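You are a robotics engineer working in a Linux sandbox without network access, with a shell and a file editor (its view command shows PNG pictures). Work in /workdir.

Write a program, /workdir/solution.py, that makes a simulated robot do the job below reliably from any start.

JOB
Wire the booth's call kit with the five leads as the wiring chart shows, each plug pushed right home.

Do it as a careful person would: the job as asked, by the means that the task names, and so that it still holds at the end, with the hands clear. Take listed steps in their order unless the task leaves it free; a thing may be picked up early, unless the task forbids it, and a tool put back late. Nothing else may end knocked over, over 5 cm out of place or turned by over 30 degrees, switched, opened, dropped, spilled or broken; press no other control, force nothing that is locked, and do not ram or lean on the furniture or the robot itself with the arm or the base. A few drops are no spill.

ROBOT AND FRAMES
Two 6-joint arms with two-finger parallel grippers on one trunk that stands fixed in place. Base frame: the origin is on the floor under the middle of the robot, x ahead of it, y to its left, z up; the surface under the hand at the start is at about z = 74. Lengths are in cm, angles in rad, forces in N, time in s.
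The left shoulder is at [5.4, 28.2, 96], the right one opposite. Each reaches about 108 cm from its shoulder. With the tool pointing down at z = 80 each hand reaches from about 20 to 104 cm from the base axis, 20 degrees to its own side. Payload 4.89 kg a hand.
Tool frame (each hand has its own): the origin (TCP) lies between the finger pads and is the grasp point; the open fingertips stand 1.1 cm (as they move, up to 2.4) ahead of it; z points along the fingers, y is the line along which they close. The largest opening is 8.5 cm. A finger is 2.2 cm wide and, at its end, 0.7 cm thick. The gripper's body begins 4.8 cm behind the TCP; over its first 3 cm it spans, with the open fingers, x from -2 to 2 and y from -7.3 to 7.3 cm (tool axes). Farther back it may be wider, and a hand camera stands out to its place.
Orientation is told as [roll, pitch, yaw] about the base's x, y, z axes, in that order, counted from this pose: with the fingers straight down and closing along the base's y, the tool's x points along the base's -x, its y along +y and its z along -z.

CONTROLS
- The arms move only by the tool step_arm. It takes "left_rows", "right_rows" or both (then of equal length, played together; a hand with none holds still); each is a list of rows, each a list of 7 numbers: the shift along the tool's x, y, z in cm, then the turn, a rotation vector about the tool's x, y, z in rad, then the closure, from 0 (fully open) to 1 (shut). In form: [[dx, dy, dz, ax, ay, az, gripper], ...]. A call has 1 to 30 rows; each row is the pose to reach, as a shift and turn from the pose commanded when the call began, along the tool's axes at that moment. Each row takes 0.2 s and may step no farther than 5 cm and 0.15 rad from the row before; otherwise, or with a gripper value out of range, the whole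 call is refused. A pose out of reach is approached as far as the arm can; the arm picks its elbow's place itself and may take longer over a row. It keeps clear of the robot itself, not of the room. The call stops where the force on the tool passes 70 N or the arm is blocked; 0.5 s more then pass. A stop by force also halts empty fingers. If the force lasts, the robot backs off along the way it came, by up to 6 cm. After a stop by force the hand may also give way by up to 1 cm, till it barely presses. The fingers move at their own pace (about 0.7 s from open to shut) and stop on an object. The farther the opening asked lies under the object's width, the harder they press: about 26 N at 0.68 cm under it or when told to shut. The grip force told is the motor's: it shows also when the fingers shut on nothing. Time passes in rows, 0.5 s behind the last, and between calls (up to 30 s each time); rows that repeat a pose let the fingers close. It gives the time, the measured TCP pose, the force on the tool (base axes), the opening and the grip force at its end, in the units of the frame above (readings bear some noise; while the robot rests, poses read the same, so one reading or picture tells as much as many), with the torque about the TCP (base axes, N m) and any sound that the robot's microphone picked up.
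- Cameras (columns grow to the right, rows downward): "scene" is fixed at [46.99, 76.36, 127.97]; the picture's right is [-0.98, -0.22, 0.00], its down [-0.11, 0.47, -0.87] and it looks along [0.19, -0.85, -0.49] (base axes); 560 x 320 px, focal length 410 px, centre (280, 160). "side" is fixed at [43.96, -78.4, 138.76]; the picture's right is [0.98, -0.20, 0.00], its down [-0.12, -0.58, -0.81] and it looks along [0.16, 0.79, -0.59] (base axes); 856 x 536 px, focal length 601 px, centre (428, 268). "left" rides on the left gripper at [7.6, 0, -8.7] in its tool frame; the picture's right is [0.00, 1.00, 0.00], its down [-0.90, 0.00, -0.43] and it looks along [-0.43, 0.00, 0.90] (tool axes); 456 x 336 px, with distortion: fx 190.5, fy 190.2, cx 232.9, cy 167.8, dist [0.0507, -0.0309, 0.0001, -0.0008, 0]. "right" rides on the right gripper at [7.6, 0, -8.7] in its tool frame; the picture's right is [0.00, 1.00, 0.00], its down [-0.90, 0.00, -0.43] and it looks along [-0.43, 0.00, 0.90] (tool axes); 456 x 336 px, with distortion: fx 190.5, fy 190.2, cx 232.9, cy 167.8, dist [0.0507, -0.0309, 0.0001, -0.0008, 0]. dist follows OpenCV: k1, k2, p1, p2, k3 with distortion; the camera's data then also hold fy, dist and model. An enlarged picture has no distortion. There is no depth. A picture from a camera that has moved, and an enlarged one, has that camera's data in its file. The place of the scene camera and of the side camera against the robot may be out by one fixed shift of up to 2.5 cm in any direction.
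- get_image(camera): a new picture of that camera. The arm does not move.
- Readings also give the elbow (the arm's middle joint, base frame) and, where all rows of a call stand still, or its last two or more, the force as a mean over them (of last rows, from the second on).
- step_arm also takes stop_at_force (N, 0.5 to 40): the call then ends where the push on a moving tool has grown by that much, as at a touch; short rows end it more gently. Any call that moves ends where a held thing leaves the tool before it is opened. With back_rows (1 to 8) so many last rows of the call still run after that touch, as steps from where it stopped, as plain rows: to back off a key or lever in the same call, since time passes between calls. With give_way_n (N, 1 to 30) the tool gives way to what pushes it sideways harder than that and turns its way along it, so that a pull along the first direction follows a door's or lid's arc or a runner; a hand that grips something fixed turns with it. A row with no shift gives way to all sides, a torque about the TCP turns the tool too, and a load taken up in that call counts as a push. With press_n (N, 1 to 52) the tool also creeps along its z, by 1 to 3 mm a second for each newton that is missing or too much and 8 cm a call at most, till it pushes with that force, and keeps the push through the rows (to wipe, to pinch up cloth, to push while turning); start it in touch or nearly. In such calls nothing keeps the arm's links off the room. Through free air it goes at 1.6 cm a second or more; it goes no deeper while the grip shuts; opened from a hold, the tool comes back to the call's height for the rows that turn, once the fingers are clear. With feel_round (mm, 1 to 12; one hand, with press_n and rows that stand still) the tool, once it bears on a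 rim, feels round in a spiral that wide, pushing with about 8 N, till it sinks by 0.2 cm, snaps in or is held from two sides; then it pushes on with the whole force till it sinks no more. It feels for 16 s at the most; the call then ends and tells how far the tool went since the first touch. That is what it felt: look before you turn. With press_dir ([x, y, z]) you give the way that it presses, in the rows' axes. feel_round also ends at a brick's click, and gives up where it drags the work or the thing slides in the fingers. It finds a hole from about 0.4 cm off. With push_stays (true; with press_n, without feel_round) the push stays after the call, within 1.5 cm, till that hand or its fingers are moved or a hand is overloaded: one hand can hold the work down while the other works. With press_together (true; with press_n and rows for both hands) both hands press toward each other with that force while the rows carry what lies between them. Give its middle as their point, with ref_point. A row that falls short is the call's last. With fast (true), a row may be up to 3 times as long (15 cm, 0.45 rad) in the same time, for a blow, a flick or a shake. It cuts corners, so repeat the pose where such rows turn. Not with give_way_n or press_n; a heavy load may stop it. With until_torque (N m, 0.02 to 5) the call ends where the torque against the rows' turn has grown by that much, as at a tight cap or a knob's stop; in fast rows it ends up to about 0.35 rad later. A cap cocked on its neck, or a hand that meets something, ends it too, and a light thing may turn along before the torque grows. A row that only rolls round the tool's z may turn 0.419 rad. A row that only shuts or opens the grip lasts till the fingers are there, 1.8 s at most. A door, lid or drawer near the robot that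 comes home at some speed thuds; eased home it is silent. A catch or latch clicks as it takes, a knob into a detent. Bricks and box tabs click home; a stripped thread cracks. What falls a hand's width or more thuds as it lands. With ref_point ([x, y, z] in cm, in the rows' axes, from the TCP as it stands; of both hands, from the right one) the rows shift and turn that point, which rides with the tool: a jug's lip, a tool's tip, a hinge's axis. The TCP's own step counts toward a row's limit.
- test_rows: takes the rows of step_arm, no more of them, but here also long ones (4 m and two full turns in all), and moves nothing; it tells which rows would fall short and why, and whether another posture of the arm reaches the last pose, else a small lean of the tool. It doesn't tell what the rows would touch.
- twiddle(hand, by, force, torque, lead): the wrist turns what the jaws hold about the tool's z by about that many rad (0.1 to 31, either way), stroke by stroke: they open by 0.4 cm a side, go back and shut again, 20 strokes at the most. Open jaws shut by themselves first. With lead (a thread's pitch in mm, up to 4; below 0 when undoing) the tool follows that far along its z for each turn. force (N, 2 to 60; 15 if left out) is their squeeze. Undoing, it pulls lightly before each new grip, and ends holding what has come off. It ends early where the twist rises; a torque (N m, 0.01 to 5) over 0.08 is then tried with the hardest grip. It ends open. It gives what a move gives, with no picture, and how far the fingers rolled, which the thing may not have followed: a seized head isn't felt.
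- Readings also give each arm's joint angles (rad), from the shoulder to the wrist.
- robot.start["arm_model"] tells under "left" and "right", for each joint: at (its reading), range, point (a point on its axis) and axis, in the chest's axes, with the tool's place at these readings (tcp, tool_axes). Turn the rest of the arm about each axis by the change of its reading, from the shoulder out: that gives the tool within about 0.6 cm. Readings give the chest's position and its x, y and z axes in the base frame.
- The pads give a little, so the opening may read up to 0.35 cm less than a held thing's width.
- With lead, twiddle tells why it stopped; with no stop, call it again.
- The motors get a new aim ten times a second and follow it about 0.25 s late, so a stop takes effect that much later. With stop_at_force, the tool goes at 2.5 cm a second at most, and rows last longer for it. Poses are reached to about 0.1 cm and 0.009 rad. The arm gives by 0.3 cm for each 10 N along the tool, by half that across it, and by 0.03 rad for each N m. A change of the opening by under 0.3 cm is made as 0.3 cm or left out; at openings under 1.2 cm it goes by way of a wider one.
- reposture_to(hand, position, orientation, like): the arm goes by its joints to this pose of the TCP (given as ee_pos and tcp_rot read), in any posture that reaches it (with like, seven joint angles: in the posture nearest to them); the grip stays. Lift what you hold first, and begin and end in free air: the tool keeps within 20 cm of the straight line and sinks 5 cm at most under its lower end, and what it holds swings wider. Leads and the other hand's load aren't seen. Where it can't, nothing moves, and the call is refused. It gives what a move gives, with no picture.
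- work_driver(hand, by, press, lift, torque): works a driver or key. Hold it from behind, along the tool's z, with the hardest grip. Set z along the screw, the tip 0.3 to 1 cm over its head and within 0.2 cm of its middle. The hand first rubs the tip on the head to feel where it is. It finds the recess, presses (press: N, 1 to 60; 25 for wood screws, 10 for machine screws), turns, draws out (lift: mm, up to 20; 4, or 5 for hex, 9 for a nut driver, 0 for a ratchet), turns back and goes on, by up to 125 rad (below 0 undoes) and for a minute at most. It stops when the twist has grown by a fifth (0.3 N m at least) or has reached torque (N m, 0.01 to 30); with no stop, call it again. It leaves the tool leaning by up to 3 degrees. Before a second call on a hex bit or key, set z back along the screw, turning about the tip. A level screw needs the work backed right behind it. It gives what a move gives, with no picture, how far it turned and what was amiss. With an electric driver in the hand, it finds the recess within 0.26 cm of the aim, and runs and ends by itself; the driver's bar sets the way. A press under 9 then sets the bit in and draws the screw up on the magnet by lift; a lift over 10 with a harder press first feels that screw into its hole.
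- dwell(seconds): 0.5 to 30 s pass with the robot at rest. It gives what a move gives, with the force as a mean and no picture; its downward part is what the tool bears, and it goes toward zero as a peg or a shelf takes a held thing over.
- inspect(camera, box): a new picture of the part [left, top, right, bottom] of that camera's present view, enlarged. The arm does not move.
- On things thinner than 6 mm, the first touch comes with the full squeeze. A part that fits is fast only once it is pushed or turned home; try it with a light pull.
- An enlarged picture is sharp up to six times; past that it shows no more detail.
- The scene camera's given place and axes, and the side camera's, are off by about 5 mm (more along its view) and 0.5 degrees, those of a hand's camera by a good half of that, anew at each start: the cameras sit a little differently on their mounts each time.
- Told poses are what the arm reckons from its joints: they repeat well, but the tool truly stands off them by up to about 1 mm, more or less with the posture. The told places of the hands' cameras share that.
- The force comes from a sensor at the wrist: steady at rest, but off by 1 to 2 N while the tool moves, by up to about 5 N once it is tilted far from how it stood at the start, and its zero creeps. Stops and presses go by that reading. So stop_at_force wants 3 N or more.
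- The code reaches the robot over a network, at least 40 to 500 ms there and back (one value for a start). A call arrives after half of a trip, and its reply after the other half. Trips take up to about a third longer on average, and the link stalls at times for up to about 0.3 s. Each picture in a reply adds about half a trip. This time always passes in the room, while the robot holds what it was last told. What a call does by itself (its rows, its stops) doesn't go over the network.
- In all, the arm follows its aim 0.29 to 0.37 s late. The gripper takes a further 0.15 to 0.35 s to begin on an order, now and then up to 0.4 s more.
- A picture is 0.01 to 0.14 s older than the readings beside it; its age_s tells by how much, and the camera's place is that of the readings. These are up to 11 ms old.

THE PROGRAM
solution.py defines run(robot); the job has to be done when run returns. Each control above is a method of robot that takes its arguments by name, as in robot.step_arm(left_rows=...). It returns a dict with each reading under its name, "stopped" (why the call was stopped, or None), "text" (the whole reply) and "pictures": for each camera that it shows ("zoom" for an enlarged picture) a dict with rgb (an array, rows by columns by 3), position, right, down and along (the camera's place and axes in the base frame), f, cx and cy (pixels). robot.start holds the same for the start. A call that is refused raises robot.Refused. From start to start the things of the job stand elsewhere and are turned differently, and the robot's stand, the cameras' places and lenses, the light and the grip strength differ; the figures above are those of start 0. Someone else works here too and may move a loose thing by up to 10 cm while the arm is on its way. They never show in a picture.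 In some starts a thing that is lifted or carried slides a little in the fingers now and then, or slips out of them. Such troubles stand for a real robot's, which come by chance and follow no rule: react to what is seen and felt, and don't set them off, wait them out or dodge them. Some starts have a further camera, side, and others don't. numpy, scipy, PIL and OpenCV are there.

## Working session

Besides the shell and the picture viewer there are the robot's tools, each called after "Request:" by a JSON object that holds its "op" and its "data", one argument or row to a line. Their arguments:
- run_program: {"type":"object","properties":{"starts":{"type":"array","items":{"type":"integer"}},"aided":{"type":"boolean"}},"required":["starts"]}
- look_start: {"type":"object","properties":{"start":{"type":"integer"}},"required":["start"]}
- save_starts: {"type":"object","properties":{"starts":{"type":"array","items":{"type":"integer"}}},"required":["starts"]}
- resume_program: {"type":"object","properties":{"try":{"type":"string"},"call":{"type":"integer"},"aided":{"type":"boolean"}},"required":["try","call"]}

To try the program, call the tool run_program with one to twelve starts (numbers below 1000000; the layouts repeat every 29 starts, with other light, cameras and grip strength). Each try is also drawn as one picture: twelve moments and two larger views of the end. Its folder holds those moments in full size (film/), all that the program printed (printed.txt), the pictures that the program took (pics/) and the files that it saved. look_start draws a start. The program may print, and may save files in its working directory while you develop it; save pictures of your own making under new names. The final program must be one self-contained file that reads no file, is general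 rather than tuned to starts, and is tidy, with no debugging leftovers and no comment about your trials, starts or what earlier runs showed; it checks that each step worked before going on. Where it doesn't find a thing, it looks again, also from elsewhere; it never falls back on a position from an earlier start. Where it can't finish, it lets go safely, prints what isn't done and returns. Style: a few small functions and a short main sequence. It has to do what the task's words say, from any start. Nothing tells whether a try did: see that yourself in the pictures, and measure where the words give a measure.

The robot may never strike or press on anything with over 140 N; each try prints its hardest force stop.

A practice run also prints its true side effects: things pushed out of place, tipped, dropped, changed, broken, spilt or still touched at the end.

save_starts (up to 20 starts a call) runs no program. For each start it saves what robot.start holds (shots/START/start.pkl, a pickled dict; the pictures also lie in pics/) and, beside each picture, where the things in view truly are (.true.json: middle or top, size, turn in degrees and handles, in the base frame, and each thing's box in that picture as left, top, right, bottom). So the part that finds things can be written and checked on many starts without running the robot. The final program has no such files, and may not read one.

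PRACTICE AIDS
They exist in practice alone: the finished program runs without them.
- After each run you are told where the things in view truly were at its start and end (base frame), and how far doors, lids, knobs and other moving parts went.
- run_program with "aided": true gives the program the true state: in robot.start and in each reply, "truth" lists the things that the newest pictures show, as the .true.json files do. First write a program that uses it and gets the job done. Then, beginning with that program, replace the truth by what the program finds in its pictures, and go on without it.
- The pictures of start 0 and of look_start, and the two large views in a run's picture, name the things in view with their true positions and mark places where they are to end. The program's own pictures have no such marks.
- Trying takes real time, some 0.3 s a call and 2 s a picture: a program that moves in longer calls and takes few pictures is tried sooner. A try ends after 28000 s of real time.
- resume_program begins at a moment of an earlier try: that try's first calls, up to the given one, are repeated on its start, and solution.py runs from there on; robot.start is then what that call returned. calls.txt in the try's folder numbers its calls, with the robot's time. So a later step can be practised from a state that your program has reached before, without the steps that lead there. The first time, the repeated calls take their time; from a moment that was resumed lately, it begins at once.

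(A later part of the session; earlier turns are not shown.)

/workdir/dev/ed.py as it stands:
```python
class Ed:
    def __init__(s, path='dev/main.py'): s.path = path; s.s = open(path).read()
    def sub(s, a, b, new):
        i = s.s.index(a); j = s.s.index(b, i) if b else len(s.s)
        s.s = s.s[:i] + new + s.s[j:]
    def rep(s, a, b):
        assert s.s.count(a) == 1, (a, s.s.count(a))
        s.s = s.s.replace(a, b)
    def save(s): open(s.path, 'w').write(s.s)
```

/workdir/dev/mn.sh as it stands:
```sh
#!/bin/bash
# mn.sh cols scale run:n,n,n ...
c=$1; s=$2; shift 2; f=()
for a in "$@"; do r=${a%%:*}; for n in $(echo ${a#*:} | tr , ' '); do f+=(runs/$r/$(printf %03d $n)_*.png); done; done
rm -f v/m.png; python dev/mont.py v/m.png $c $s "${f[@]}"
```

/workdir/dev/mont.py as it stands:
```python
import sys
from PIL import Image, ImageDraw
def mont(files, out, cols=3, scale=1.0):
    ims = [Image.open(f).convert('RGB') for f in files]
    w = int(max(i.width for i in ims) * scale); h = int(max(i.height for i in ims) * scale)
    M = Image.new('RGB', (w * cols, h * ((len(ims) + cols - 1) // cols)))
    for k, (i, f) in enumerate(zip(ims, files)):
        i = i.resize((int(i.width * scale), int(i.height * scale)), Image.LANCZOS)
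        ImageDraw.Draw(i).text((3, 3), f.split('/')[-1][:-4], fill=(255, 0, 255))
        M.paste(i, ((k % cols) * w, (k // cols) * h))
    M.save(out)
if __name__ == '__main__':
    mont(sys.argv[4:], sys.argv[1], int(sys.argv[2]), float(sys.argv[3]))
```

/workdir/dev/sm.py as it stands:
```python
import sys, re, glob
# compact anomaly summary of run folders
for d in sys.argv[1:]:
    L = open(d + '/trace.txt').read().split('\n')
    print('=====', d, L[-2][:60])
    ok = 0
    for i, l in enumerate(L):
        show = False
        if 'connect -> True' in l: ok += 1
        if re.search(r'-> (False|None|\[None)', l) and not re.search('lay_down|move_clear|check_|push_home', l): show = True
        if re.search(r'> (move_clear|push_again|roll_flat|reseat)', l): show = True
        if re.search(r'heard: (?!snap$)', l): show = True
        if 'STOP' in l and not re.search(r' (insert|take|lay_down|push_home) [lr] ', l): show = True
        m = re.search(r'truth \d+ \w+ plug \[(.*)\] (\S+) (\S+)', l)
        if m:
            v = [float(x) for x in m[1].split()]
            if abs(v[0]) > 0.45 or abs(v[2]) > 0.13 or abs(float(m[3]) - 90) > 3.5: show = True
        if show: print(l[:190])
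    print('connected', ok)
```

Request:
{"op": "resume_program", "data": {
  "try": "018_start113",
  "call": 437,
  "aided": true
}}

```text
start 113: the program ran to its end; ended at 1120 s after 240 calls; force stops 0; side effects: none; picture: runs/020_start113/film.png
truly, at the start (base frame, cm): blue lead middle [59.3, 17.9, 74.3]; blue plug middle [69.4, 26.0, 74.6], turned -73.0 degrees; blue plug middle [72.2, 16.9, 74.6], turned -73.0 degrees; red lead middle [60.7, 44.4, 74.3]; red plug middle [73.4, 45.2, 74.6], turned -108.0 degrees; red plug middle [70.5, 36.1, 74.6], turned -108.0 degrees; black lead middle [67.1, 0.3, 74.3]; black plug middle [77.5, 7.8, 74.6], turned -74.0 degrees; black plug middle [79.7, -1.5, 74.6], turned -77.0 degrees; green lead middle [53.7, -2.0, 74.3]; green plug middle [63.7, 6.0, 74.5], turned -73.0 degrees; green plug middle [66.4, -3.3, 74.6], turned -74.0 degrees; yellow lead middle [59.5, -28.4, 74.3]; yellow plug middle [71.6, -23.7, 74.5], turned -90.0 degrees; yellow plug middle [71.6, -33.3, 74.5], turned -90.0 degrees
truly, at the end (base frame, cm): blue lead middle [68.6, 20.7, 75.9]; blue plug middle [80.1, 29.0, 78.0], turned -90.0 degrees; blue plug middle [80.1, 12.8, 78.0], turned -90.0 degrees; red lead middle [69.5, 29.2, 76.1]; red plug middle [79.9, 41.0, 78.0], turned -90.0 degrees; red plug middle [79.9, 17.4, 78.0], turned -90.0 degrees; black lead middle [69.7, -1.5, 75.9]; black plug middle [79.9, 8.3, 78.0], turned -92.0 degrees; black plug middle [79.9, -7.5, 78.1], turned -91.0 degrees; green lead middle [69.5, -5.7, 76.0]; green plug middle [80.0, 3.6, 78.0], turned -90.0 degrees; green plug middle [80.0, -18.0, 78.0], turned -90.0 degrees; yellow lead middle [68.3, -28.2,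 76.0]; yellow plug middle [80.1, -23.0, 78.0], turned -90.0 degrees; yellow plug middle [80.1, -33.0, 78.0], turned -90.0 degrees; tap bonnet middle [88.0, -51.0, 76.3], turned -90.0 degrees
[]
```

```bash
cd /workdir; grep -v "plug_in_socket.*;0\.[6789]\|      \(push_home\|insert\)\|overview -> \[\]\|truth\|midline\|lay_down ->\|move_clear ->" runs/020_start113/trace.txt | cut -c1-180
```

```text
[25 775s] plug_in_socket right SCREEN: VIDEO -> None
[43 800s] close_look right black(75.35,-18.09,-51;0.00)  -> [None #19]
[43 800s] > move_clear right black(75.35,-18.09,-51;0.00) #19 black(69.54,0.40,-51;0.00)  2
[48 811s] take right G(72.4,-12.4,-71,l0.0,w0.4) 73.999 -> True
[50 818s] > lay_down right G(66.5,6.1,-71,l0.0,w0.4)
[52 826s]       lay_down r [66.83, 5.74, 77.62] [0.004, -0.002, -1.241] F [2.6, -1.3, 1.3] w 0.24 31.8 STOP
[55 831s]       let_go r [66.58, 5.78, 93.94] [0.002, 0.0, -1.243] F [-0.3, 0.5, 0.6] w 3.94 0.1  heard: pop
[72 852s] plug_in_socket left HUB: USB -> None
[75 857s] plug_in_socket right SCREEN: VIDEO -> None
[77 859s] plug_in_socket right SPEAKER: USB -> None
[85 870s] overview -> [green(57.55,14.66,120;0.96) green(81.25,-17.29,-18;0.66) black(70.99,-5.06,-16;0.83)]
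[85 870s] choose -> [black(70.99,-5.06,-16;0.83) SCREEN: VIDEO False]
[87 874s] close_look right black(70.99,-5.06,-16;0.83)  -> [black(70.98,-5.06,-16;0.91) #32]
[87 874s] hindrance #32 G(70.7,-5.0,-16,l0.2,w2.1) black(70.98,-5.06,-16;0.91) right  -> 0.000
[87 874s] > connect right black(70.98,-5.06,-16;0.91) SCREEN: VIDEO black(69.54,-0.45,-16;0.91)
[92 885s] take right G(70.7,-5.0,-16,l0.2,w2.1) 73.999 -> True
[103 905s] push_home right [79.18 -7.53 80.08] lean0.20 [81.45 -7.54 78.  ] -> True
[103 905s] insert right [-2.7  -0.01  2.67] [81.45 -7.54 78.  ] 0.900 -> True
[103 905s] connect -> True
[112 916s] overview -> [green(57.78,14.60,106;0.96) green(81.20,-17.29,-17;0.68)]
[112 916s] choose -> [green(81.20,-17.29,-17;0.68) SPEAKER: USB False]
[114 918s] close_look right green(81.20,-17.29,-17;0.68)  -> [green(80.75,-17.52,-17;0.85) #37]
[114 918s] hindrance #37 G(80.5,-17.4,-17,l0.2,w1.7) green(80.75,-17.52,-17;0.85) right  -> 2.421
[114 918s] > move_clear right green(80.75,-17.52,-17;0.85) #37 green(69.54,-16.64,-17;0.85)  0
[119 928s] take right G(75.7,-15.5,-33,l0.0,w0.4) 73.999 -> True
[120 930s]       move_clear r [75.31, -15.25, 76.59] [-0.003, 0.002, -0.578] F [-0.6, 2.0, 1.1] w 0.2 31.4 STOP heard: pop
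[137 950s] plug_in_socket left HUB: USB -> None
[142 957s] plug_in_socket right SPEAKER: USB -> None
[150 966s] overview -> [green(57.86,14.49,101;0.95) green(79.18,-17.80,-27;0.84)]
[150 966s] choose -> [green(79.18,-17.80,-27;0.84) SPEAKER: USB False]
[152 969s] close_look right green(79.18,-17.80,-27;0.84)  -> [green(79.20,-17.84,-28;0.98) #50]
[152 969s] hindrance #50 G(78.9,-17.7,-28,l0.2,w1.7) green(79.20,-17.84,-28;0.98) right  -> 1.089
[152 969s] > move_clear right green(79.20,-17.84,-28;0.98) #50 green(69.54,-16.44,-28;0.98)  1
[157 980s] take right G(74.6,-14.9,-39,l0.0,w0.4) 73.999 -> True
[159 987s] > lay_down right G(64.9,-13.5,-39,l0.0,w0.4)
[168 1002s] overview -> [green(58.11,14.56,66;0.93) green(69.69,-15.99,-23;0.82)]
[168 1002s] choose -> [green(69.69,-15.99,-23;0.82) SPEAKER: USB False]
[170 1004s] close_look right green(69.69,-15.99,-23;0.82)  -> [green(69.81,-16.01,-23;0.97) #53]
[170 1004s] hindrance #53 G(69.5,-15.9,-23,l0.2,w1.7) green(69.81,-16.01,-23;0.97) right  -> 0.000
[170 1004s] > connect right green(69.81,-16.01,-23;0.97) SPEAKER: USB green(67.54,-19.02,-23;0.97)
[175 1014s] take right G(69.5,-15.9,-23,l0.2,w1.7) 73.999 -> True
[186 1035s] push_home right [ 79.18 -18.    80.11] lean0.20 [ 81.45 -18.02  78.  ] -> True
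[186 1035s] insert right [-2.69 -0.02  2.7 ] [ 81.45 -18.02  78.  ] 0.900 -> True
[186 1035s] connect -> True
[195 1045s] overview -> [green(59.05,12.16,93;0.95)]
[195 1045s] choose -> [green(59.05,12.16,93;0.95) HUB: USB False]
[198 1050s] close_look left green(59.05,12.16,93;0.95)  -> [green(59.03,12.28,92;0.98) #58]
[198 1050s] hindrance #58 G(59.0,12.0,92,l0.2,w1.7) green(59.03,12.28,92;0.98) left  -> 0.000
[198 1050s] > connect left green(59.03,12.28,92;0.98) HUB: USB green(69.54,3.67,52;0.98)
[203 1061s] take left G(59.0,12.0,92,l0.2,w1.7) 73.987 -> True
[214 1086s] push_home left [79.21  3.6  80.11] lean0.20 [81.54  3.77 77.99] -> True
[214 1086s] insert left [-2.74  0.17  2.72] [81.54  3.77 77.99] 0.900 -> True
[214 1086s] connect -> True
[240 1120s] real time 414
```

```bash
cd /workdir; cp dev/main.py dev/main_v7.py; cat dev/main.py dev/wrap.py > solution.py; python dev/ed.py
```

```text
(no output)
```

Request:
{"op": "run_program", "data": {
  "starts": [254,255,258,237,250,246,238,259,240,236,244,245],
  "aided": true
}}

```text
start 254: the program ran to its end; ended at 616 s after 347 calls; force stops 0; side effects: none; picture: runs/021_start254/film.png
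truly, at the start (base frame, cm): blue lead middle [66.8, 5.8, 74.4]; blue plug middle [78.5, 11.9, 74.6], turned -90.0 degrees; blue plug middle [78.6, 2.3, 74.6], turned -90.0 degrees; red lead middle [56.4, 13.4, 74.3]; red plug middle [65.5, 22.3, 74.6], turned -68.0 degrees; red plug middle [69.2, 13.4, 74.6], turned -68.0 degrees; black lead middle [61.7, -2.1, 74.3]; black plug middle [71.0, 6.6, 74.6], turned -69.0 degrees; black plug middle [74.4, -2.4, 74.6], turned -69.0 degrees; green lead middle [54.3, -19.8, 74.3]; green plug middle [67.0, -18.5, 74.5], turned -106.0 degrees; green plug middle [64.3, -27.7, 74.5], turned -106.0 degrees; yellow lead middle [58.1, -41.1, 74.3]; yellow plug middle [70.1, -35.9, 74.5], turned -88.0 degrees; yellow plug middle [70.4, -45.5, 74.5], turned -88.0 degrees
truly, at the end (base frame, cm): blue lead middle [69.9, 2.4, 76.2]; blue plug middle [80.1, 14.0, 78.0], turned -89.0 degrees; blue plug middle [80.1, -2.2, 78.0], turned -90.0 degrees; red lead middle [69.5, 14.1, 76.0]; red plug middle [79.9, 26.0, 78.0], turned -90.0 degrees; red plug middle [80.0, 2.4, 78.0], turned -90.0 degrees; black lead middle [68.8, -13.5, 75.9]; black plug middle [79.9, -6.8, 78.0], turned -90.0 degrees; black plug middle [79.9, -22.5, 78.0], turned -90.0 degrees; green lead middle [69.2, -22.1, 76.0]; green plug middle [79.9, -11.4, 78.0], turned -90.0 degrees; green plug middle [79.8, -33.0, 78.0], turned -90.0 degrees; yellow lead middle [68.3, -43.3, 76.0]; yellow plug middle [80.2, -38.0, 78.0], turned -90.0 degrees; yellow plug middle [80.1, -48.0, 78.0], turned -90.0 degrees; tap bonnet middle [88.0, -66.0, 76.3], turned -90.0 degrees
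All ten plugs are home.

start 255: the program ran to its end; ended at 640 s after 410 calls; force stops 0; side effects: none; picture: runs/021_start255/film.png
truly, at the start (base frame, cm): blue lead middle [60.6, 29.4, 74.4]; blue plug middle [73.6, 30.6, 74.6], turned -106.0 degrees; blue plug middle [70.8, 21.4, 74.6], turned -108.0 degrees; red lead middle [61.2, 38.8, 74.4]; red plug middle [69.3, 48.9, 74.6], turned -58.0 degrees; red plug middle [73.6, 40.6, 74.6], turned -59.0 degrees; black lead middle [66.2, 13.9, 74.3]; black plug middle [78.6, 11.1, 74.6], turned -125.0 degrees; black plug middle [73.2, 3.2, 74.6], turned -125.0 degrees; green lead middle [64.6, -6.9, 74.4]; green plug middle [77.2, -4.7, 74.5], turned -104.0 degrees; green plug middle [75.2, -14.1, 74.5], turned -103.0 degrees; yellow lead middle [53.9, -12.9, 74.3]; yellow plug middle [65.7, -15.9, 74.6], turned -133.0 degrees; yellow plug middle [62.0, -23.2, 74.5], turned -119.0 degrees
truly, at the end (base frame, cm): blue lead middle [68.6, 26.0, 76.0]; blue plug middle [80.1, 34.0, 78.0], turned -90.0 degrees; blue plug middle [80.1, 17.8, 78.0], turned -91.0 degrees; red lead middle [69.5, 34.2, 76.0]; red plug middle [79.8, 46.0, 78.0], turned -90.0 degrees; red plug middle [80.0, 22.4, 78.0], turned -90.0 degrees; black lead middle [68.6, 5.3, 75.9]; black plug middle [79.9, 13.2, 78.0], turned -90.0 degrees; black plug middle [79.9, -2.5, 78.0], turned -90.0 degrees; green lead middle [69.1, -1.9, 75.9]; green plug middle [79.9, 8.6, 78.0], turned -90.0 degrees; green plug middle [79.7, -12.8, 77.9], turned -97.0 degrees; yellow lead middle [68.5, -24.1, 76.0]; yellow plug middle [80.2, -18.0, 78.0], turned -90.0 degrees; yellow plug middle [80.2, -28.0, 78.0], turned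 -90.0 degrees; tap bonnet middle [88.0, -46.0, 76.3], turned -90.0 degrees
All ten plugs are home.

start 258: the program ran to its end; ended at 670 s after 390 calls; force stops 0; side effects: none; picture: runs/021_start258/film.png
truly, at the start (base frame, cm): blue lead middle [59.3, 17.9, 74.3]; blue plug middle [69.4, 26.0, 74.6], turned -73.0 degrees; blue plug middle [72.2, 16.9, 74.6], turned -73.0 degrees; red lead middle [60.7, 44.4, 74.3]; red plug middle [73.4, 45.2, 74.6], turned -108.0 degrees; red plug middle [70.5, 36.1, 74.6], turned -108.0 degrees; black lead middle [67.1, 0.3, 74.3]; black plug middle [77.5, 7.8, 74.6], turned -74.0 degrees; black plug middle [79.7, -1.5, 74.6], turned -77.0 degrees; green lead middle [53.7, -2.0, 74.3]; green plug middle [63.7, 6.0, 74.5], turned -73.0 degrees; green plug middle [66.4, -3.3, 74.6], turned -74.0 degrees; yellow lead middle [59.5, -28.4, 74.3]; yellow plug middle [71.6, -23.7, 74.5], turned -90.0 degrees; yellow plug middle [71.6, -33.3, 74.5], turned -90.0 degrees
truly, at the end (base frame, cm): blue lead middle [68.6, 20.8, 75.9]; blue plug middle [80.1, 29.0, 78.0], turned -90.0 degrees; blue plug middle [80.1, 12.8, 78.0], turned -90.0 degrees; red lead middle [69.5, 29.2, 76.1]; red plug middle [79.9, 41.0, 78.0], turned -90.0 degrees; red plug middle [80.0, 17.4, 78.0], turned -90.0 degrees; black lead middle [68.6, 0.1, 75.9]; black plug middle [79.9, 8.2, 78.0], turned -89.0 degrees; black plug middle [79.9, -7.5, 78.1], turned -90.0 degrees; green lead middle [69.3, -7.8, 76.2]; green plug middle [79.9, 3.6, 78.1], turned -90.0 degrees; green plug middle [79.9, -18.0, 78.0], turned -91.0 degrees; yellow lead middle [68.3, -27.7, 76.0]; yellow plug middle [80.1, -23.0, 78.0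], turned -90.0 degrees; yellow plug middle [80.1, -33.0, 78.0], turned -90.0 degrees; tap bonnet middle [88.0, -51.0, 76.3], turned -90.0 degrees
All ten plugs are home.

start 237: the program ran to its end; ended at 640 s after 434 calls; force stops 0; side effects: none; picture: runs/021_start237/film.png
truly, at the start (base frame, cm): blue lead middle [40.1, 5.1, 74.3]; blue plug middle [52.5, 8.8, 74.6], turned -95.0 degrees; blue plug middle [51.6, -0.8, 74.6], turned -95.0 degrees; red lead middle [43.2, 24.6, 74.3]; red plug middle [53.7, 31.9, 74.6], turned -77.0 degrees; red plug middle [55.8, 22.6, 74.6], turned -77.0 degrees; black lead middle [54.4, -5.7, 74.6]; black plug middle [64.0, 2.1, 74.6], turned -72.0 degrees; black plug middle [67.1, -7.0, 74.6], turned -72.0 degrees; green lead middle [48.1, -19.7, 74.3]; green plug middle [59.8, -14.8, 74.5], turned -89.0 degrees; green plug middle [60.0, -24.4, 74.5], turned -89.0 degrees; yellow lead middle [33.2, -24.9, 73.8]; yellow plug middle [44.8, -19.1, 74.6], turned -85.0 degrees; yellow plug middle [45.6, -28.7, 74.5], turned -85.0 degrees; wiring chart middle [92.8, 16.7, 87.3], turned -91.0 degrees
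truly, at the end (base frame, cm): blue lead middle [53.8, 14.4, 76.0]; blue plug middle [65.1, 24.0, 78.0], turned -90.0 degrees; blue plug middle [65.1, 7.8, 78.0], turned -90.0 degrees; red lead middle [54.6, 24.2, 75.9]; red plug middle [65.0, 36.0, 78.0], turned -90.0 degrees; red plug middle [65.0, 12.4, 78.0], turned -90.0 degrees; black lead middle [54.7, -1.3, 76.1]; black plug middle [64.9, 3.2, 78.0], turned -91.0 degrees; black plug middle [64.8, -12.5, 78.0], turned -91.0 degrees; green lead middle [54.3, -10.9, 76.0]; green plug middle [64.9, -1.4, 78.0], turned -89.0 degrees; green plug middle [64.9, -22.8, 78.0], turned -95.0 degrees; yellow lead middle [53.3, -32.8, 76.0]; yellow plug middle [65.2, -28.0, 78.0], turned -90.0 degrees; yellow plug middle [65.2, -38.0, 78.0], turned -90.0 degrees; tap bonnet middle [73.0, -56.0, 76.3], turned -90.0 degrees
All ten plugs are home.

start 250: the program ran to its end; ended at 595 s after 403 calls; force stops 0; side effects: none; picture: runs/021_start250/film.png
truly, at the start (base frame, cm): blue lead middle [53.2, 17.6, 74.3]; blue plug middle [63.8, 24.9, 74.6], turned -77.0 degrees; blue plug middle [66.0, 15.6, 74.6], turned -77.0 degrees; red lead middle [59.7, 37.8, 74.3]; red plug middle [70.3, 44.9, 74.6], turned -78.0 degrees; red plug middle [72.2, 35.5, 74.6], turned -78.0 degrees; black lead middle [61.7, -2.6, 74.3]; black plug middle [71.2, 5.9, 74.6], turned -70.0 degrees; black plug middle [74.4, -3.1, 74.6], turned -70.0 degrees; green lead middle [46.2, -3.8, 74.2]; green plug middle [56.5, 3.7, 74.5], turned -76.0 degrees; green plug middle [58.8, -5.7, 74.6], turned -76.0 degrees; yellow lead middle [57.6, -28.6, 74.3]; yellow plug middle [70.5, -27.3, 74.5], turned -106.0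 degrees; yellow plug middle [67.9, -36.5, 74.5], turned -106.0 degrees
truly, at the end (base frame, cm): blue lead middle [63.7, 20.8, 75.9]; blue plug middle [75.2, 29.0, 78.0], turned -90.0 degrees; blue plug middle [75.1, 12.8, 77.9], turned -90.0 degrees; red lead middle [64.5, 29.1, 76.1]; red plug middle [75.0, 41.0, 78.0], turned -90.0 degrees; red plug middle [74.9, 17.4, 77.9], turned -90.0 degrees; black lead middle [63.6, 0.2, 75.9]; black plug middle [74.9, 8.2, 78.0], turned -90.0 degrees; black plug middle [74.9, -7.5, 77.9], turned -90.0 degrees; green lead middle [64.3, -7.6, 76.1]; green plug middle [74.9, 3.6, 78.1], turned -90.0 degrees; green plug middle [74.9, -18.0, 78.0], turned -90.0 degrees; yellow lead middle [63.3, -27.8, 76.0]; yellow plug middle [75.1, -23.0, 78.0], turned -90.0 degrees; yellow plug middle [75.2, -33.0, 78.0], turned -90.0 degrees; tap bonnet middle [83.0, -51.0, 76.3], turned -90.0 degrees
All ten plugs are home.

start 246: the program ran to its end; ended at 1085 s after 667 calls; force stops 1, the hardest at 70 N; side effects: none; picture: runs/021_start246/film.png
truly, at the start (base frame, cm): blue lead middle [45.6, 0.9, 74.5]; blue plug middle [52.9, 12.1, 74.6], turned -57.0 degrees; blue plug middle [57.9, 3.6, 74.7], turned -51.0 degrees; red lead middle [44.3, 20.6, 74.3]; red plug middle [53.0, 30.0, 74.6], turned -65.0 degrees; red plug middle [57.1, 21.4, 74.6], turned -65.0 degrees; black lead middle [49.1, -6.1, 74.3]; black plug middle [60.8, -1.2, 74.6], turned -86.0 degrees; black plug middle [61.0, -10.7, 74.6], turned -89.0 degrees; green lead middle [47.7, -8.9, 74.5]; green plug middle [60.0, -5.1, 74.5], turned -93.0 degrees; green plug middle [58.9, -14.6, 74.5], turned -97.0 degrees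; yellow lead middle [49.8, -42.6, 74.3]; yellow plug middle [62.1, -38.4, 74.5], turned -93.0 degrees; yellow plug middle [61.6, -48.0, 74.5], turned -93.0 degrees; wiring chart middle [90.6, 11.2, 87.3], turned -92.0 degrees
truly, at the end (base frame, cm): blue lead middle [54.3, 7.9, 75.7]; blue plug middle [65.1, 19.0, 77.9], turned -90.0 degrees; blue plug middle [64.9, 2.7, 78.0], turned -85.0 degrees; red lead middle [54.6, 19.0, 75.8]; red plug middle [64.8, 31.0, 78.0], turned -90.0 degrees; red plug middle [65.0, 7.4, 78.0], turned -90.0 degrees; black lead middle [53.6, -9.4, 76.0]; black plug middle [64.9, -1.8, 77.9], turned -89.0 degrees; black plug middle [64.9, -17.5, 78.0], turned -90.0 degrees; green lead middle [54.2, -17.2, 76.2]; green plug middle [64.9, -6.4, 78.1], turned -90.0 degrees; green plug middle [65.0, -28.0, 78.0], turned -90.0 degrees; yellow lead middle [53.2, -37.8, 76.0]; yellow plug middle [65.1, -33.0, 78.0], turned -90.0 degrees; yellow plug middle [65.1, -43.0, 78.0], turned -90.0 degrees; tap bonnet middle [73.0, -61.0, 76.3], turned -90.0 degrees
All ten plugs are home.

start 238: the program ran to its end; ended at 71 s after 54 calls; force stops 0; side effects: none; picture: runs/021_start238/film.png
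truly, at the start (base frame, cm): blue lead middle [61.7, 12.8, 74.3]; blue plug middle [74.3, 15.7, 74.6], turned -99.0 degrees; blue plug middle [72.8, 6.2, 74.6], turned -99.0 degrees; red lead middle [62.8, 37.0, 74.2]; red plug middle [75.4, 34.9, 74.6], turned -122.0 degrees; red plug middle [70.4, 26.7, 74.6], turned -121.0 degrees; black lead middle [58.2, -7.7, 74.3]; black plug middle [68.3, 0.1, 74.6], turned -74.0 degrees; black plug middle [70.9, -9.2, 74.6], turned -74.0 degrees; green lead middle [62.1, -23.1, 74.3]; green plug middle [72.7, -16.0, 74.5], turned -78.0 degrees; green plug middle [74.7, -25.4, 74.5], turned -78.0 degrees; yellow lead middle [52.9, -32.1, 74.3]; yellow plug middle [61.7, -22.6, 74.6], turned -65.0 degrees; yellow plug middle [65.9, -31.3, 74.5], turned -65.0 degrees
truly, at the end (base frame, cm): blue lead middle [61.7, 12.8, 74.3]; blue plug middle [74.3, 15.7, 74.6], turned -99.0 degrees; blue plug middle [72.8, 6.2, 74.6], turned -99.0 degrees; red lead middle [62.8, 37.0, 74.2]; red plug middle [75.4, 34.9, 74.6], turned -122.0 degrees; red plug middle [70.4, 26.7, 74.6], turned -121.0 degrees; black lead middle [58.2, -7.7, 74.3]; black plug middle [68.3, 0.1, 74.6], turned -74.0 degrees; black plug middle [70.9, -9.2, 74.6], turned -74.0 degrees; green lead middle [62.1, -23.1, 74.3]; green plug middle [72.7, -16.0, 74.5], turned -78.0 degrees; green plug middle [74.7, -25.4, 74.5], turned -78.0 degrees; yellow lead middle [52.9, -32.1, 74.3]; yellow plug middle [61.7, -22.6, 74.6], turned -65.0 degrees; yellow plug middle [65.9, -31.3, 74.5], turned -65.0 degrees; wiring chart middle [105.3, 4.0, 87.3], turned -83.0 degrees
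Stopped: the socket HUB: LAN was not found
Not done: red plug in SUPPLY: OUT; blue plug in SWITCH: LAN; red plug in HUB: POWER; blue plug in HUB: LAN; black plug in HUB: SCREEN; green plug in HUB: USB; black plug in SCREEN: VIDEO; green plug in SPEAKER: USB; yellow plug in SPEAKER: MIC; yellow plug in MIC: OUT

start 259: the program ran to its end; ended at 703 s after 413 calls; force stops 0; side effects: none; picture: runs/021_start259/film.png
truly, at the start (base frame, cm): blue lead middle [55.9, -3.9, 74.4]; blue plug middle [68.2, 0.2, 74.6], turned -93.0 degrees; blue plug middle [67.7, -9.4, 74.6], turned -93.0 degrees; red lead middle [52.5, 12.4, 74.3]; red plug middle [64.9, 15.5, 74.6], turned -98.0 degrees; red plug middle [63.6, 6.0, 74.6], turned -98.0 degrees; black lead middle [55.1, -11.8, 74.3]; black plug middle [65.4, -4.2, 74.6], turned -75.0 degrees; black plug middle [67.8, -13.5, 74.6], turned -75.0 degrees; green lead middle [47.9, -13.8, 74.4]; green plug middle [60.4, -11.2, 74.5], turned -100.0 degrees; green plug middle [58.7, -20.6, 74.5], turned -100.0 degrees; yellow lead middle [54.0, -43.5, 74.3]; yellow plug middle [66.9, -42.1, 74.5], turned -106.0 degrees; yellow plug middle [64.3, -51.4, 74.5], turned -106.0 degrees; wiring chart middle [96.5, 9.8, 87.3], turned -94.0 degrees
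truly, at the end (base frame, cm): blue lead middle [58.6, 6.0, 76.0]; blue plug middle [70.1, 14.0, 78.0], turned -90.0 degrees; blue plug middle [70.1, -2.2, 78.0], turned -90.0 degrees; red lead middle [59.6, 14.3, 75.9]; red plug middle [70.0, 26.0, 78.0], turned -90.0 degrees; red plug middle [70.0, 2.4, 78.0], turned -90.0 degrees; black lead middle [58.7, -15.2, 76.0]; black plug middle [69.9, -6.8, 78.0], turned -90.0 degrees; black plug middle [70.0, -22.5, 78.0], turned -90.0 degrees; green lead middle [59.3, -22.1, 76.1]; green plug middle [70.0, -11.4, 78.0], turned -90.0 degrees; green plug middle [70.0, -33.0, 78.0], turned -91.0 degrees; yellow lead middle [58.4, -42.7, 76.0]; yellow plug middle [70.2, -38.0, 78.0], turned -90.0 degrees; yellow plug middle [70.2, -48.0, 78.0], turned -90.0 degrees; tap bonnet middle [78.0, -66.0, 76.3], turned -90.0 degrees
All ten plugs are home.

start 240: the program ran to its end; ended at 669 s after 400 calls; force stops 0; side effects: none; picture: runs/021_start240/film.png
truly, at the start (base frame, cm): blue lead middle [57.9, 6.4, 74.4]; blue plug middle [68.5, 13.9, 74.6], turned -76.0 degrees; blue plug middle [70.8, 4.6, 74.6], turned -76.0 degrees; red lead middle [48.8, 29.4, 74.3]; red plug middle [61.6, 29.7, 74.6], turned -111.0 degrees; red plug middle [58.2, 20.7, 74.6], turned -111.0 degrees; black lead middle [61.6, 3.4, 74.3]; black plug middle [73.2, 8.9, 74.6], turned -87.0 degrees; black plug middle [73.7, -0.7, 74.6], turned -87.0 degrees; green lead middle [53.6, -13.4, 74.3]; green plug middle [63.2, -5.0, 74.5], turned -71.0 degrees; green plug middle [66.3, -14.1, 74.5], turned -71.0 degrees; yellow lead middle [49.4, -29.3, 74.3]; yellow plug middle [59.8, -21.4, 74.5], turned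 -75.0 degrees; yellow plug middle [62.4, -30.7, 74.5], turned -75.0 degrees; tap bonnet middle [83.0, -51.0, 76.3], turned -90.0 degrees
truly, at the end (base frame, cm): blue lead middle [63.7, 21.0, 76.0]; blue plug middle [75.1, 29.0, 78.0], turned -90.0 degrees; blue plug middle [75.1, 12.8, 78.0], turned -90.0 degrees; red lead middle [64.6, 29.2, 76.0]; red plug middle [75.0, 41.0, 78.0], turned -90.0 degrees; red plug middle [75.0, 17.4, 78.0], turned -90.0 degrees; black lead middle [63.7, -0.2, 75.9]; black plug middle [74.9, 8.2, 78.0], turned -90.0 degrees; black plug middle [74.9, -7.5, 78.0], turned -90.0 degrees; green lead middle [64.2, -6.9, 76.3]; green plug middle [74.9, 3.6, 78.1], turned -90.0 degrees; green plug middle [74.8, -18.0, 78.0], turned -90.0 degrees; yellow lead middle [63.3, -28.2, 76.0]; yellow plug middle [75.2, -23.0, 78.0], turned -90.0 degrees; yellow plug middle [75.2, -33.0, 78.0], turned -90.0 degrees; tap bonnet middle [83.0, -51.0, 76.3], turned -90.0 degrees
All ten plugs are home.

start 236: the program ran to its end; ended at 512 s after 356 calls; force stops 0; side effects: none; picture: runs/021_start236/film.png
truly, at the start (base frame, cm): blue lead middle [60.0, 14.9, 74.3]; blue plug middle [72.9, 14.5, 74.6], turned -114.0 degrees; blue plug middle [69.1, 5.7, 74.6], turned -114.0 degrees; red lead middle [64.5, 27.7, 74.3]; red plug middle [74.9, 35.1, 74.6], turned -77.0 degrees; red plug middle [77.2, 25.8, 74.6], turned -77.0 degrees; black lead middle [61.3, -8.2, 74.3]; black plug middle [72.2, -1.6, 74.6], turned -81.0 degrees; black plug middle [73.7, -11.1, 74.6], turned -81.0 degrees; green lead middle [53.6, -20.1, 74.2]; green plug middle [65.6, -15.5, 74.5], turned -91.0 degrees; green plug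 middle [65.4, -25.1, 74.5], turned -91.0 degrees; yellow lead middle [56.6, -36.1, 74.3]; yellow plug middle [69.2, -33.2, 74.5], turned -99.0 degrees; yellow plug middle [67.8, -42.7, 74.5], turned -99.0 degrees
truly, at the end (base frame, cm): blue lead middle [68.6, 11.0, 75.9]; blue plug middle [80.1, 19.0, 78.0], turned -90.0 degrees; blue plug middle [80.1, 2.8, 77.9], turned -90.0 degrees; red lead middle [69.5, 19.1, 76.2]; red plug middle [79.9, 31.0, 78.0], turned -90.0 degrees; red plug middle [79.9, 7.4, 78.0], turned -90.0 degrees; black lead middle [68.6, -9.7, 76.0]; black plug middle [79.9, -1.8, 78.0], turned -90.0 degrees; black plug middle [79.9, -17.5, 78.0], turned -90.0 degrees; green lead middle [69.2, -17.2, 76.0]; green plug middle [79.9, -6.4, 78.0], turned -90.0 degrees; green plug middle [79.8, -28.0, 78.0], turned -90.0 degrees; yellow lead middle [68.3, -37.9, 76.0]; yellow plug middle [80.1, -33.0, 78.0], turned -90.0 degrees; yellow plug middle [80.1, -43.0, 78.0], turned -90.0 degrees; tap bonnet middle [88.0, -61.0, 76.3], turned -90.0 degrees
All ten plugs are home.

start 244: the program ran to its end; ended at 512 s after 343 calls; force stops 0; side effects: none; picture: runs/021_start244/film.png
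truly, at the start (base frame, cm): blue lead middle [53.6, 21.7, 74.4]; blue plug middle [66.3, 19.4, 74.6], turned -122.0 degrees; blue plug middle [61.2, 11.3, 74.6], turned -121.0 degrees; red lead middle [51.6, 26.9, 74.3]; red plug middle [61.2, 35.6, 74.6], turned -71.0 degrees; red plug middle [64.3, 26.5, 74.6], turned -70.0 degrees; black lead middle [58.3, 12.3, 74.4]; black plug middle [71.0, 12.5, 74.6], turned -111.0 degrees; black plug middle [67.6, 3.5, 74.6], turned -111.0 degrees; green lead middle [58.2, -8.1, 74.3]; green plug middle [70.0, -3.3, 74.5], turned -90.0 degrees; green plug middle [70.0, -12.9, 74.5], turned -90.0 degrees; yellow lead middle [58.0, -30.8, 74.3]; yellow plug middle [65.8, -20.5, 74.5], turned -59.0 degrees; yellow plug middle [70.8, -28.7, 74.5], turned -59.0 degrees; wiring chart middle [100.9, 26.0, 87.3], turned -92.0 degrees
truly, at the end (base frame, cm): blue lead middle [64.2, 26.2, 75.6]; blue plug middle [75.1, 34.0, 78.0], turned -90.0 degrees; blue plug middle [75.1, 17.8, 78.0], turned -90.0 degrees; red lead middle [66.3, 35.7, 75.9]; red plug middle [74.9, 46.0, 78.0], turned -90.0 degrees; red plug middle [75.0, 22.5, 78.0], turned -92.0 degrees; black lead middle [65.2, 9.5, 76.1]; black plug middle [74.8, 13.3, 78.0], turned -94.0 degrees; black plug middle [74.9, -2.4, 78.0], turned -91.0 degrees; green lead middle [64.2, -2.1, 76.0]; green plug middle [74.9, 8.6, 78.0], turned -90.0 degrees; green plug middle [74.9, -13.0, 78.0], turned -90.0 degrees; yellow lead middle [63.3, -23.2, 76.0]; yellow plug middle [75.2, -18.0, 78.0], turned -90.0 degrees; yellow plug middle [75.1, -28.0, 78.0], turned -90.0 degrees; tap bonnet middle [83.0, -46.0, 76.3], turned -90.0 degrees
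All ten plugs are home.

start 245: the program ran to its end; ended at 595 s after 385 calls; force stops 0; side effects: none; picture: runs/021_start245/film.png
truly, at the start (base frame, cm): blue lead middle [50.6, 23.2, 74.4]; blue plug middle [62.6, 28.1, 74.7], turned -89.0 degrees; blue plug middle [62.7, 18.4, 74.6], turned -93.0 degrees; red lead middle [61.8, 28.5, 74.4]; red plug middle [72.2, 35.9, 74.6], turned -75.0 degrees; red plug middle [74.5, 26.7, 74.6], turned -78.0 degrees; black lead middle [57.2, 20.4, 74.4]; black plug middle [69.7, 18.2, 74.6], turned -124.0 degrees; black plug middle [64.7, 10.0, 74.6], turned -121.0 degrees; green lead middle [49.8, -6.7, 74.3]; green plug middle [62.0, -1.2, 74.5], turned -84.0 degrees; green plug middle [61.2, -10.5, 74.5], turned -83.0 degrees; yellow lead middle [47.9, -16.7, 74.3]; yellow plug middle [59.7, -15.0, 74.6], turned -107.0 degrees; yellow plug middle [59.5, -23.8, 74.5], turned -103.0 degrees
truly, at the end (base frame, cm): blue lead middle [64.0, 24.1, 76.0]; blue plug middle [75.1, 34.0, 78.0], turned -90.0 degrees; blue plug middle [75.1, 17.8, 78.0], turned -90.0 degrees; red lead middle [64.5, 34.1, 75.9]; red plug middle [75.0, 46.0, 78.0], turned -89.0 degrees; red plug middle [75.0, 22.4, 78.0], turned -91.0 degrees; black lead middle [64.6, 8.4, 76.1]; black plug middle [74.9, 13.2, 78.0], turned -90.0 degrees; black plug middle [74.9, -2.5, 78.0], turned -90.0 degrees; green lead middle [64.3, -2.1, 76.1]; green plug middle [74.9, 8.6, 78.0], turned -90.0 degrees; green plug middle [74.9, -13.0, 78.0], turned -90.0 degrees; yellow lead middle [63.3, -22.8, 76.0]; yellow plug middle [75.2, -18.0, 78.0], turned -90.0 degrees; yellow plug middle [75.1, -28.0, 78.0], turned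 -90.0 degrees; tap bonnet middle [83.0, -46.0, 76.3], turned -90.0 degrees
All ten plugs are home.
```

```bash
cd /workdir; python dev/sm.py runs/021_* | grep -v plug_in_socket | cut -c1-180; cat runs/021_start238/trace.txt; ls runs/021_start238 | tr '\n' ' '
```

```text
===== runs/021_start236 [356 512s] real time 616
connected 10
===== runs/021_start237 [434 640s] real time 866
[306 463s] > move_clear right black(67.19,-6.50,-17;0.74) #73 black(54.30,-9.51,-17;0.74)  0
[312 476s]       move_clear r [50.77, -1.92, 77.65] [-0.002, -0.002, -0.262] F [0.6, 0.3, 0.0] w 0.32 28.0 STOP
[315 481s]       let_go r [50.72, -2.06, 93.87] [-0.002, -0.004, -0.264] F [0.0, 0.8, -0.2] w 4.0 0.0  heard: pop
[345 511s] > move_clear right black(58.81,-4.67,-21;0.93) #86 black(54.30,-9.51,-21;0.93)  1
connected 11
===== runs/021_start238 [54 70s] real time 73
connected 0
===== runs/021_start240 [400 668s] real time 836
[251 417s] > move_clear left blue(70.68,5.87,-42;0.99) #63 blue(64.57,15.88,-42;0.99)  0
[255 425s] take left G(70.5,6.1,-42,l0.0,w1.5) 73.971 -> False
[264 440s] > move_clear left blue(70.68,5.90,-42;0.99) #66 blue(64.57,15.91,-42;0.99)  1
[283 480s] > move_clear left green(63.34,-5.20,26;0.95) #69 green(61.57,-1.49,26;0.95)  0
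[310 540s]    truth 73 green plug [ 0.18 -0.01  0.14] 0.0 86 [79.9, 81.3]
connected 10
===== runs/021_start244 [343 511s] real time 677
connected 10
===== runs/021_start245 [385 595s] real time 791
[196 290s] > move_clear left blue(63.44,29.58,9;0.99) #52 blue(63.43,34.09,9;0.99)  0
[240 370s] > move_clear left blue(62.70,18.11,-20;0.98) #60 blue(62.43,14.15,-20;0.98)  0
connected 10
===== runs/021_start246 [667 1085s] real time 1340
[100 144s]    truth 35 yellow plug [-0.06  0.07 -0.03] 0.0 94 [79.7, 81.1]
[109 159s]       push_home r [64.3, -43.06, 80.11] [0.0, -0.192, -0.001] F [2.8, 2.0, 1.8] w 1.08 35.5 STOP heard: snap stopped in row 2 (right hand): the force on the tool passed 
[175 274s] > move_clear right green(60.89,-4.21,29;0.99) #49 green(49.52,-6.65,29;0.99)  0
[282 469s]    truth 68 blue plug [-0.26  0.05  0.09] 0.0 85 [79.7, 81.5]
[330 547s] > move_clear right green(53.53,0.23,39;0.90) #77 green(53.52,-5.64,39;0.90)  1
[336 561s]       move_clear r [45.8, -11.96, 76.92] [-0.002, -0.012, 1.192] F [1.8, 1.8, 0.0] w 0.24 36.1 STOP
[346 575s] > move_clear right green(53.12,-1.51,52;0.94) #80 green(52.52,-7.89,52;0.94)  2
[352 587s]       move_clear r [49.62, -6.23, 76.79] [-0.005, 0.002, 0.951] F [2.3, 3.0, 0.6] w 0.24 35.9 STOP
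[363 603s] > move_clear right green(53.12,-1.50,53;0.95) #83 green(54.52,-5.90,52;0.95)  3
[369 616s]       move_clear r [45.79, -13.69, 76.68] [0.0, -0.012, 1.085] F [2.4, 2.7, -0.3] w 0.24 35.4 STOP
[379 629s] > move_clear right green(53.71,-1.68,47;0.91) #86 green(54.52,-6.89,47;0.91)  4
[385 641s]       move_clear r [49.85, -6.31, 76.81] [-0.004, 0.002, 0.907] F [2.6, 1.7, 0.5] w 0.24 35.8 STOP
[396 658s] > move_clear right green(53.28,-1.84,49;0.93) #89 green(54.52,-7.12,49;0.93)  5
[402 670s]       move_clear r [49.23, -7.25, 76.83] [0.0, -0.01, 0.941] F [2.0, 1.6, -0.2] w 0.24 35.9 STOP
[413 685s] > move_clear right green(53.42,-1.60,49;0.91) #92 green(54.52,-6.86,49;0.91)  6
[419 698s]       move_clear r [45.66, -13.41, 76.76] [0.002, -0.009, 1.047] F [2.6, 2.3, 0.8] w 0.24 35.6 STOP
[429 712s] > move_clear right green(53.43,-2.04,48;0.94) #95 green(54.52,-7.28,48;0.94)  7
[435 724s]       move_clear r [49.16, -7.41, 76.85] [-0.002, -0.01, 0.92] F [2.9, 3.2, 0.4] w 0.24 35.4 STOP
[446 741s] > move_clear right green(53.50,-1.82,49;0.93) #98 green(54.52,-7.10,49;0.93)  8
[452 753s]       move_clear r [48.18, -9.33, 77.14] [-0.002, -0.008, 1.025] F [3.1, 2.4, 0.6] w 0.24 35.7 STOP
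[462 767s] > move_clear right green(53.58,-1.94,50;0.93) #101 green(54.52,-7.24,50;0.93)  9
[468 779s]       move_clear r [45.76, -13.58, 76.72] [-0.004, -0.007, 1.03] F [1.5, 1.6, 0.3] w 0.24 35.5 STOP
[478 793s] > move_clear right green(53.64,-1.98,49;0.93) #104 green(54.52,-7.25,49;0.93)  10
[484 805s]       move_clear r [46.76, -11.92, 77.14] [0.002, -0.005, 1.019] F [2.2, 1.9, 0.0] w 0.31 36.1 STOP
[494 820s] > move_clear right green(53.72,-2.36,49;0.93) #107 green(54.52,-7.63,49;0.93)  11
[500 833s]       move_clear r [48.83, -8.59, 76.7] [-0.002, -0.007, 0.939] F [1.7, 1.9, 0.8] w 0.24 36.1 STOP
[510 848s] > move_clear right green(53.53,-2.69,50;0.93) #110 green(54.52,-8.00,50;0.93)  12
[516 862s]       move_clear r [48.86, -8.89, 76.78] [-0.002, -0.005, 0.956] F [2.1, 1.4, 0.2] w 0.24 35.9 STOP
[526 875s] > move_clear right green(53.64,-2.87,49;0.94) #113 green(54.52,-8.13,49;0.94)  13
[532 890s]       move_clear r [46.1, -12.15, 77.85] [0.0, 0.004, 0.892] F [0.1, -1.1, -0.7] w 0.24 36.0  heard: pop
[575 952s]    truth 127 blue plug [-0.05  0.04  0.21] 0.0 80 [79.6, 81.8]
connected 11
===== runs/021_start250 [403 595s] real time 780
[223 322s] > move_clear right black(74.68,-3.05,19;0.95) #58 black(64.37,-3.03,19;0.95)  0
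[296 433s] > move_clear right green(61.43,-2.92,22;0.99) #71 green(58.37,-11.88,22;0.99)  0
[342 507s] > move_clear left green(56.53,3.64,15;0.98) #79 green(62.37,-0.12,15;0.98)  0
connected 10
===== runs/021_start254 [347 615s] real time 704
connected 10
===== runs/021_start255 [410 640s] real time 863
[167 250s] > move_clear left black(78.94,11.08,-34;0.88) #47 black(69.56,12.75,-34;0.88)  0
[317 497s] > move_clear right yellow(71.51,-13.60,-46;0.96) #75 yellow(66.56,-14.13,-46;0.96)  0
[323 508s]       move_clear r [67.96, -9.62, 76.62] [0.002, -0.01, -0.81] F [2.1, 0.4, 1.2] w 0.32 31.6 STOP
[332 519s] > move_clear right yellow(71.56,-12.63,-44;0.96) #78 yellow(67.56,-14.13,-44;0.96)  1
[350 550s] > move_clear right yellow(68.87,-11.86,-49;0.97) #81 yellow(65.56,-14.13,-49;0.97)  2
connected 10
===== runs/021_start258 [390 669s] real time 815
[227 380s] > move_clear right black(79.85,-1.48,13;0.89) #58 black(69.43,1.85,13;0.89)  0
[279 482s]    truth 67 black plug [-0.12 -0.09  0.12] 0.0 85 [79.8, 81.4]
[328 564s] > move_clear left green(63.90,6.19,2;0.96) #76 green(67.43,2.06,2;0.96)  0
connected 10
===== runs/021_start259 [413 703s] real time 881
[224 371s] > move_clear right green(58.82,-20.63,-10;0.78) #59 green(55.38,-26.98,-10;0.78)  0
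[271 463s] > move_clear right black(65.64,-4.12,13;0.91) #67 black(59.38,0.23,13;0.91)  0
[350 601s] > move_clear right black(59.62,0.90,46;0.85) #80 black(57.38,-6.25,46;0.85)  1
connected 10
[2 2s] find_kit -> [82.4 18.8 78. ]
[26 33s] survey left [-0.01 -0.25  0.28] [0.08 0.07 0.03] face 81.56 table 74.01 [18.95 18.95 18.98 18.96 18.96 18.95]
[54 70s] real time 73
000_find_kit.png 001_sight.png 002_sight.png 003_sight.png 004_sight.png 005_sight.png 006_sight.png 007_sight.png 008_sight.png 009_sight.png 010_sight.png 011_sight.png 012_learn_table_tint.png 013_sight.png 014_sight.png 015_sight.png 016_sight.png 017_sight.png 018_sight.png 019_sight.png 020_sight.png 021_sight.png 022_sight.png 023_sight.png 024_sight.png calls.txt film film.png log.pkl pics printed.txt solution.py trace.txt 
```

```bash
cd /workdir; n=$(ls runs/021_start238/*_sight.png | wc -l); dev/mn.sh 6 0.6 021_start238:$(seq -s, 0 11),$(seq -s, $((n-10)) $((n+1)))
```

```text
(no output)
```

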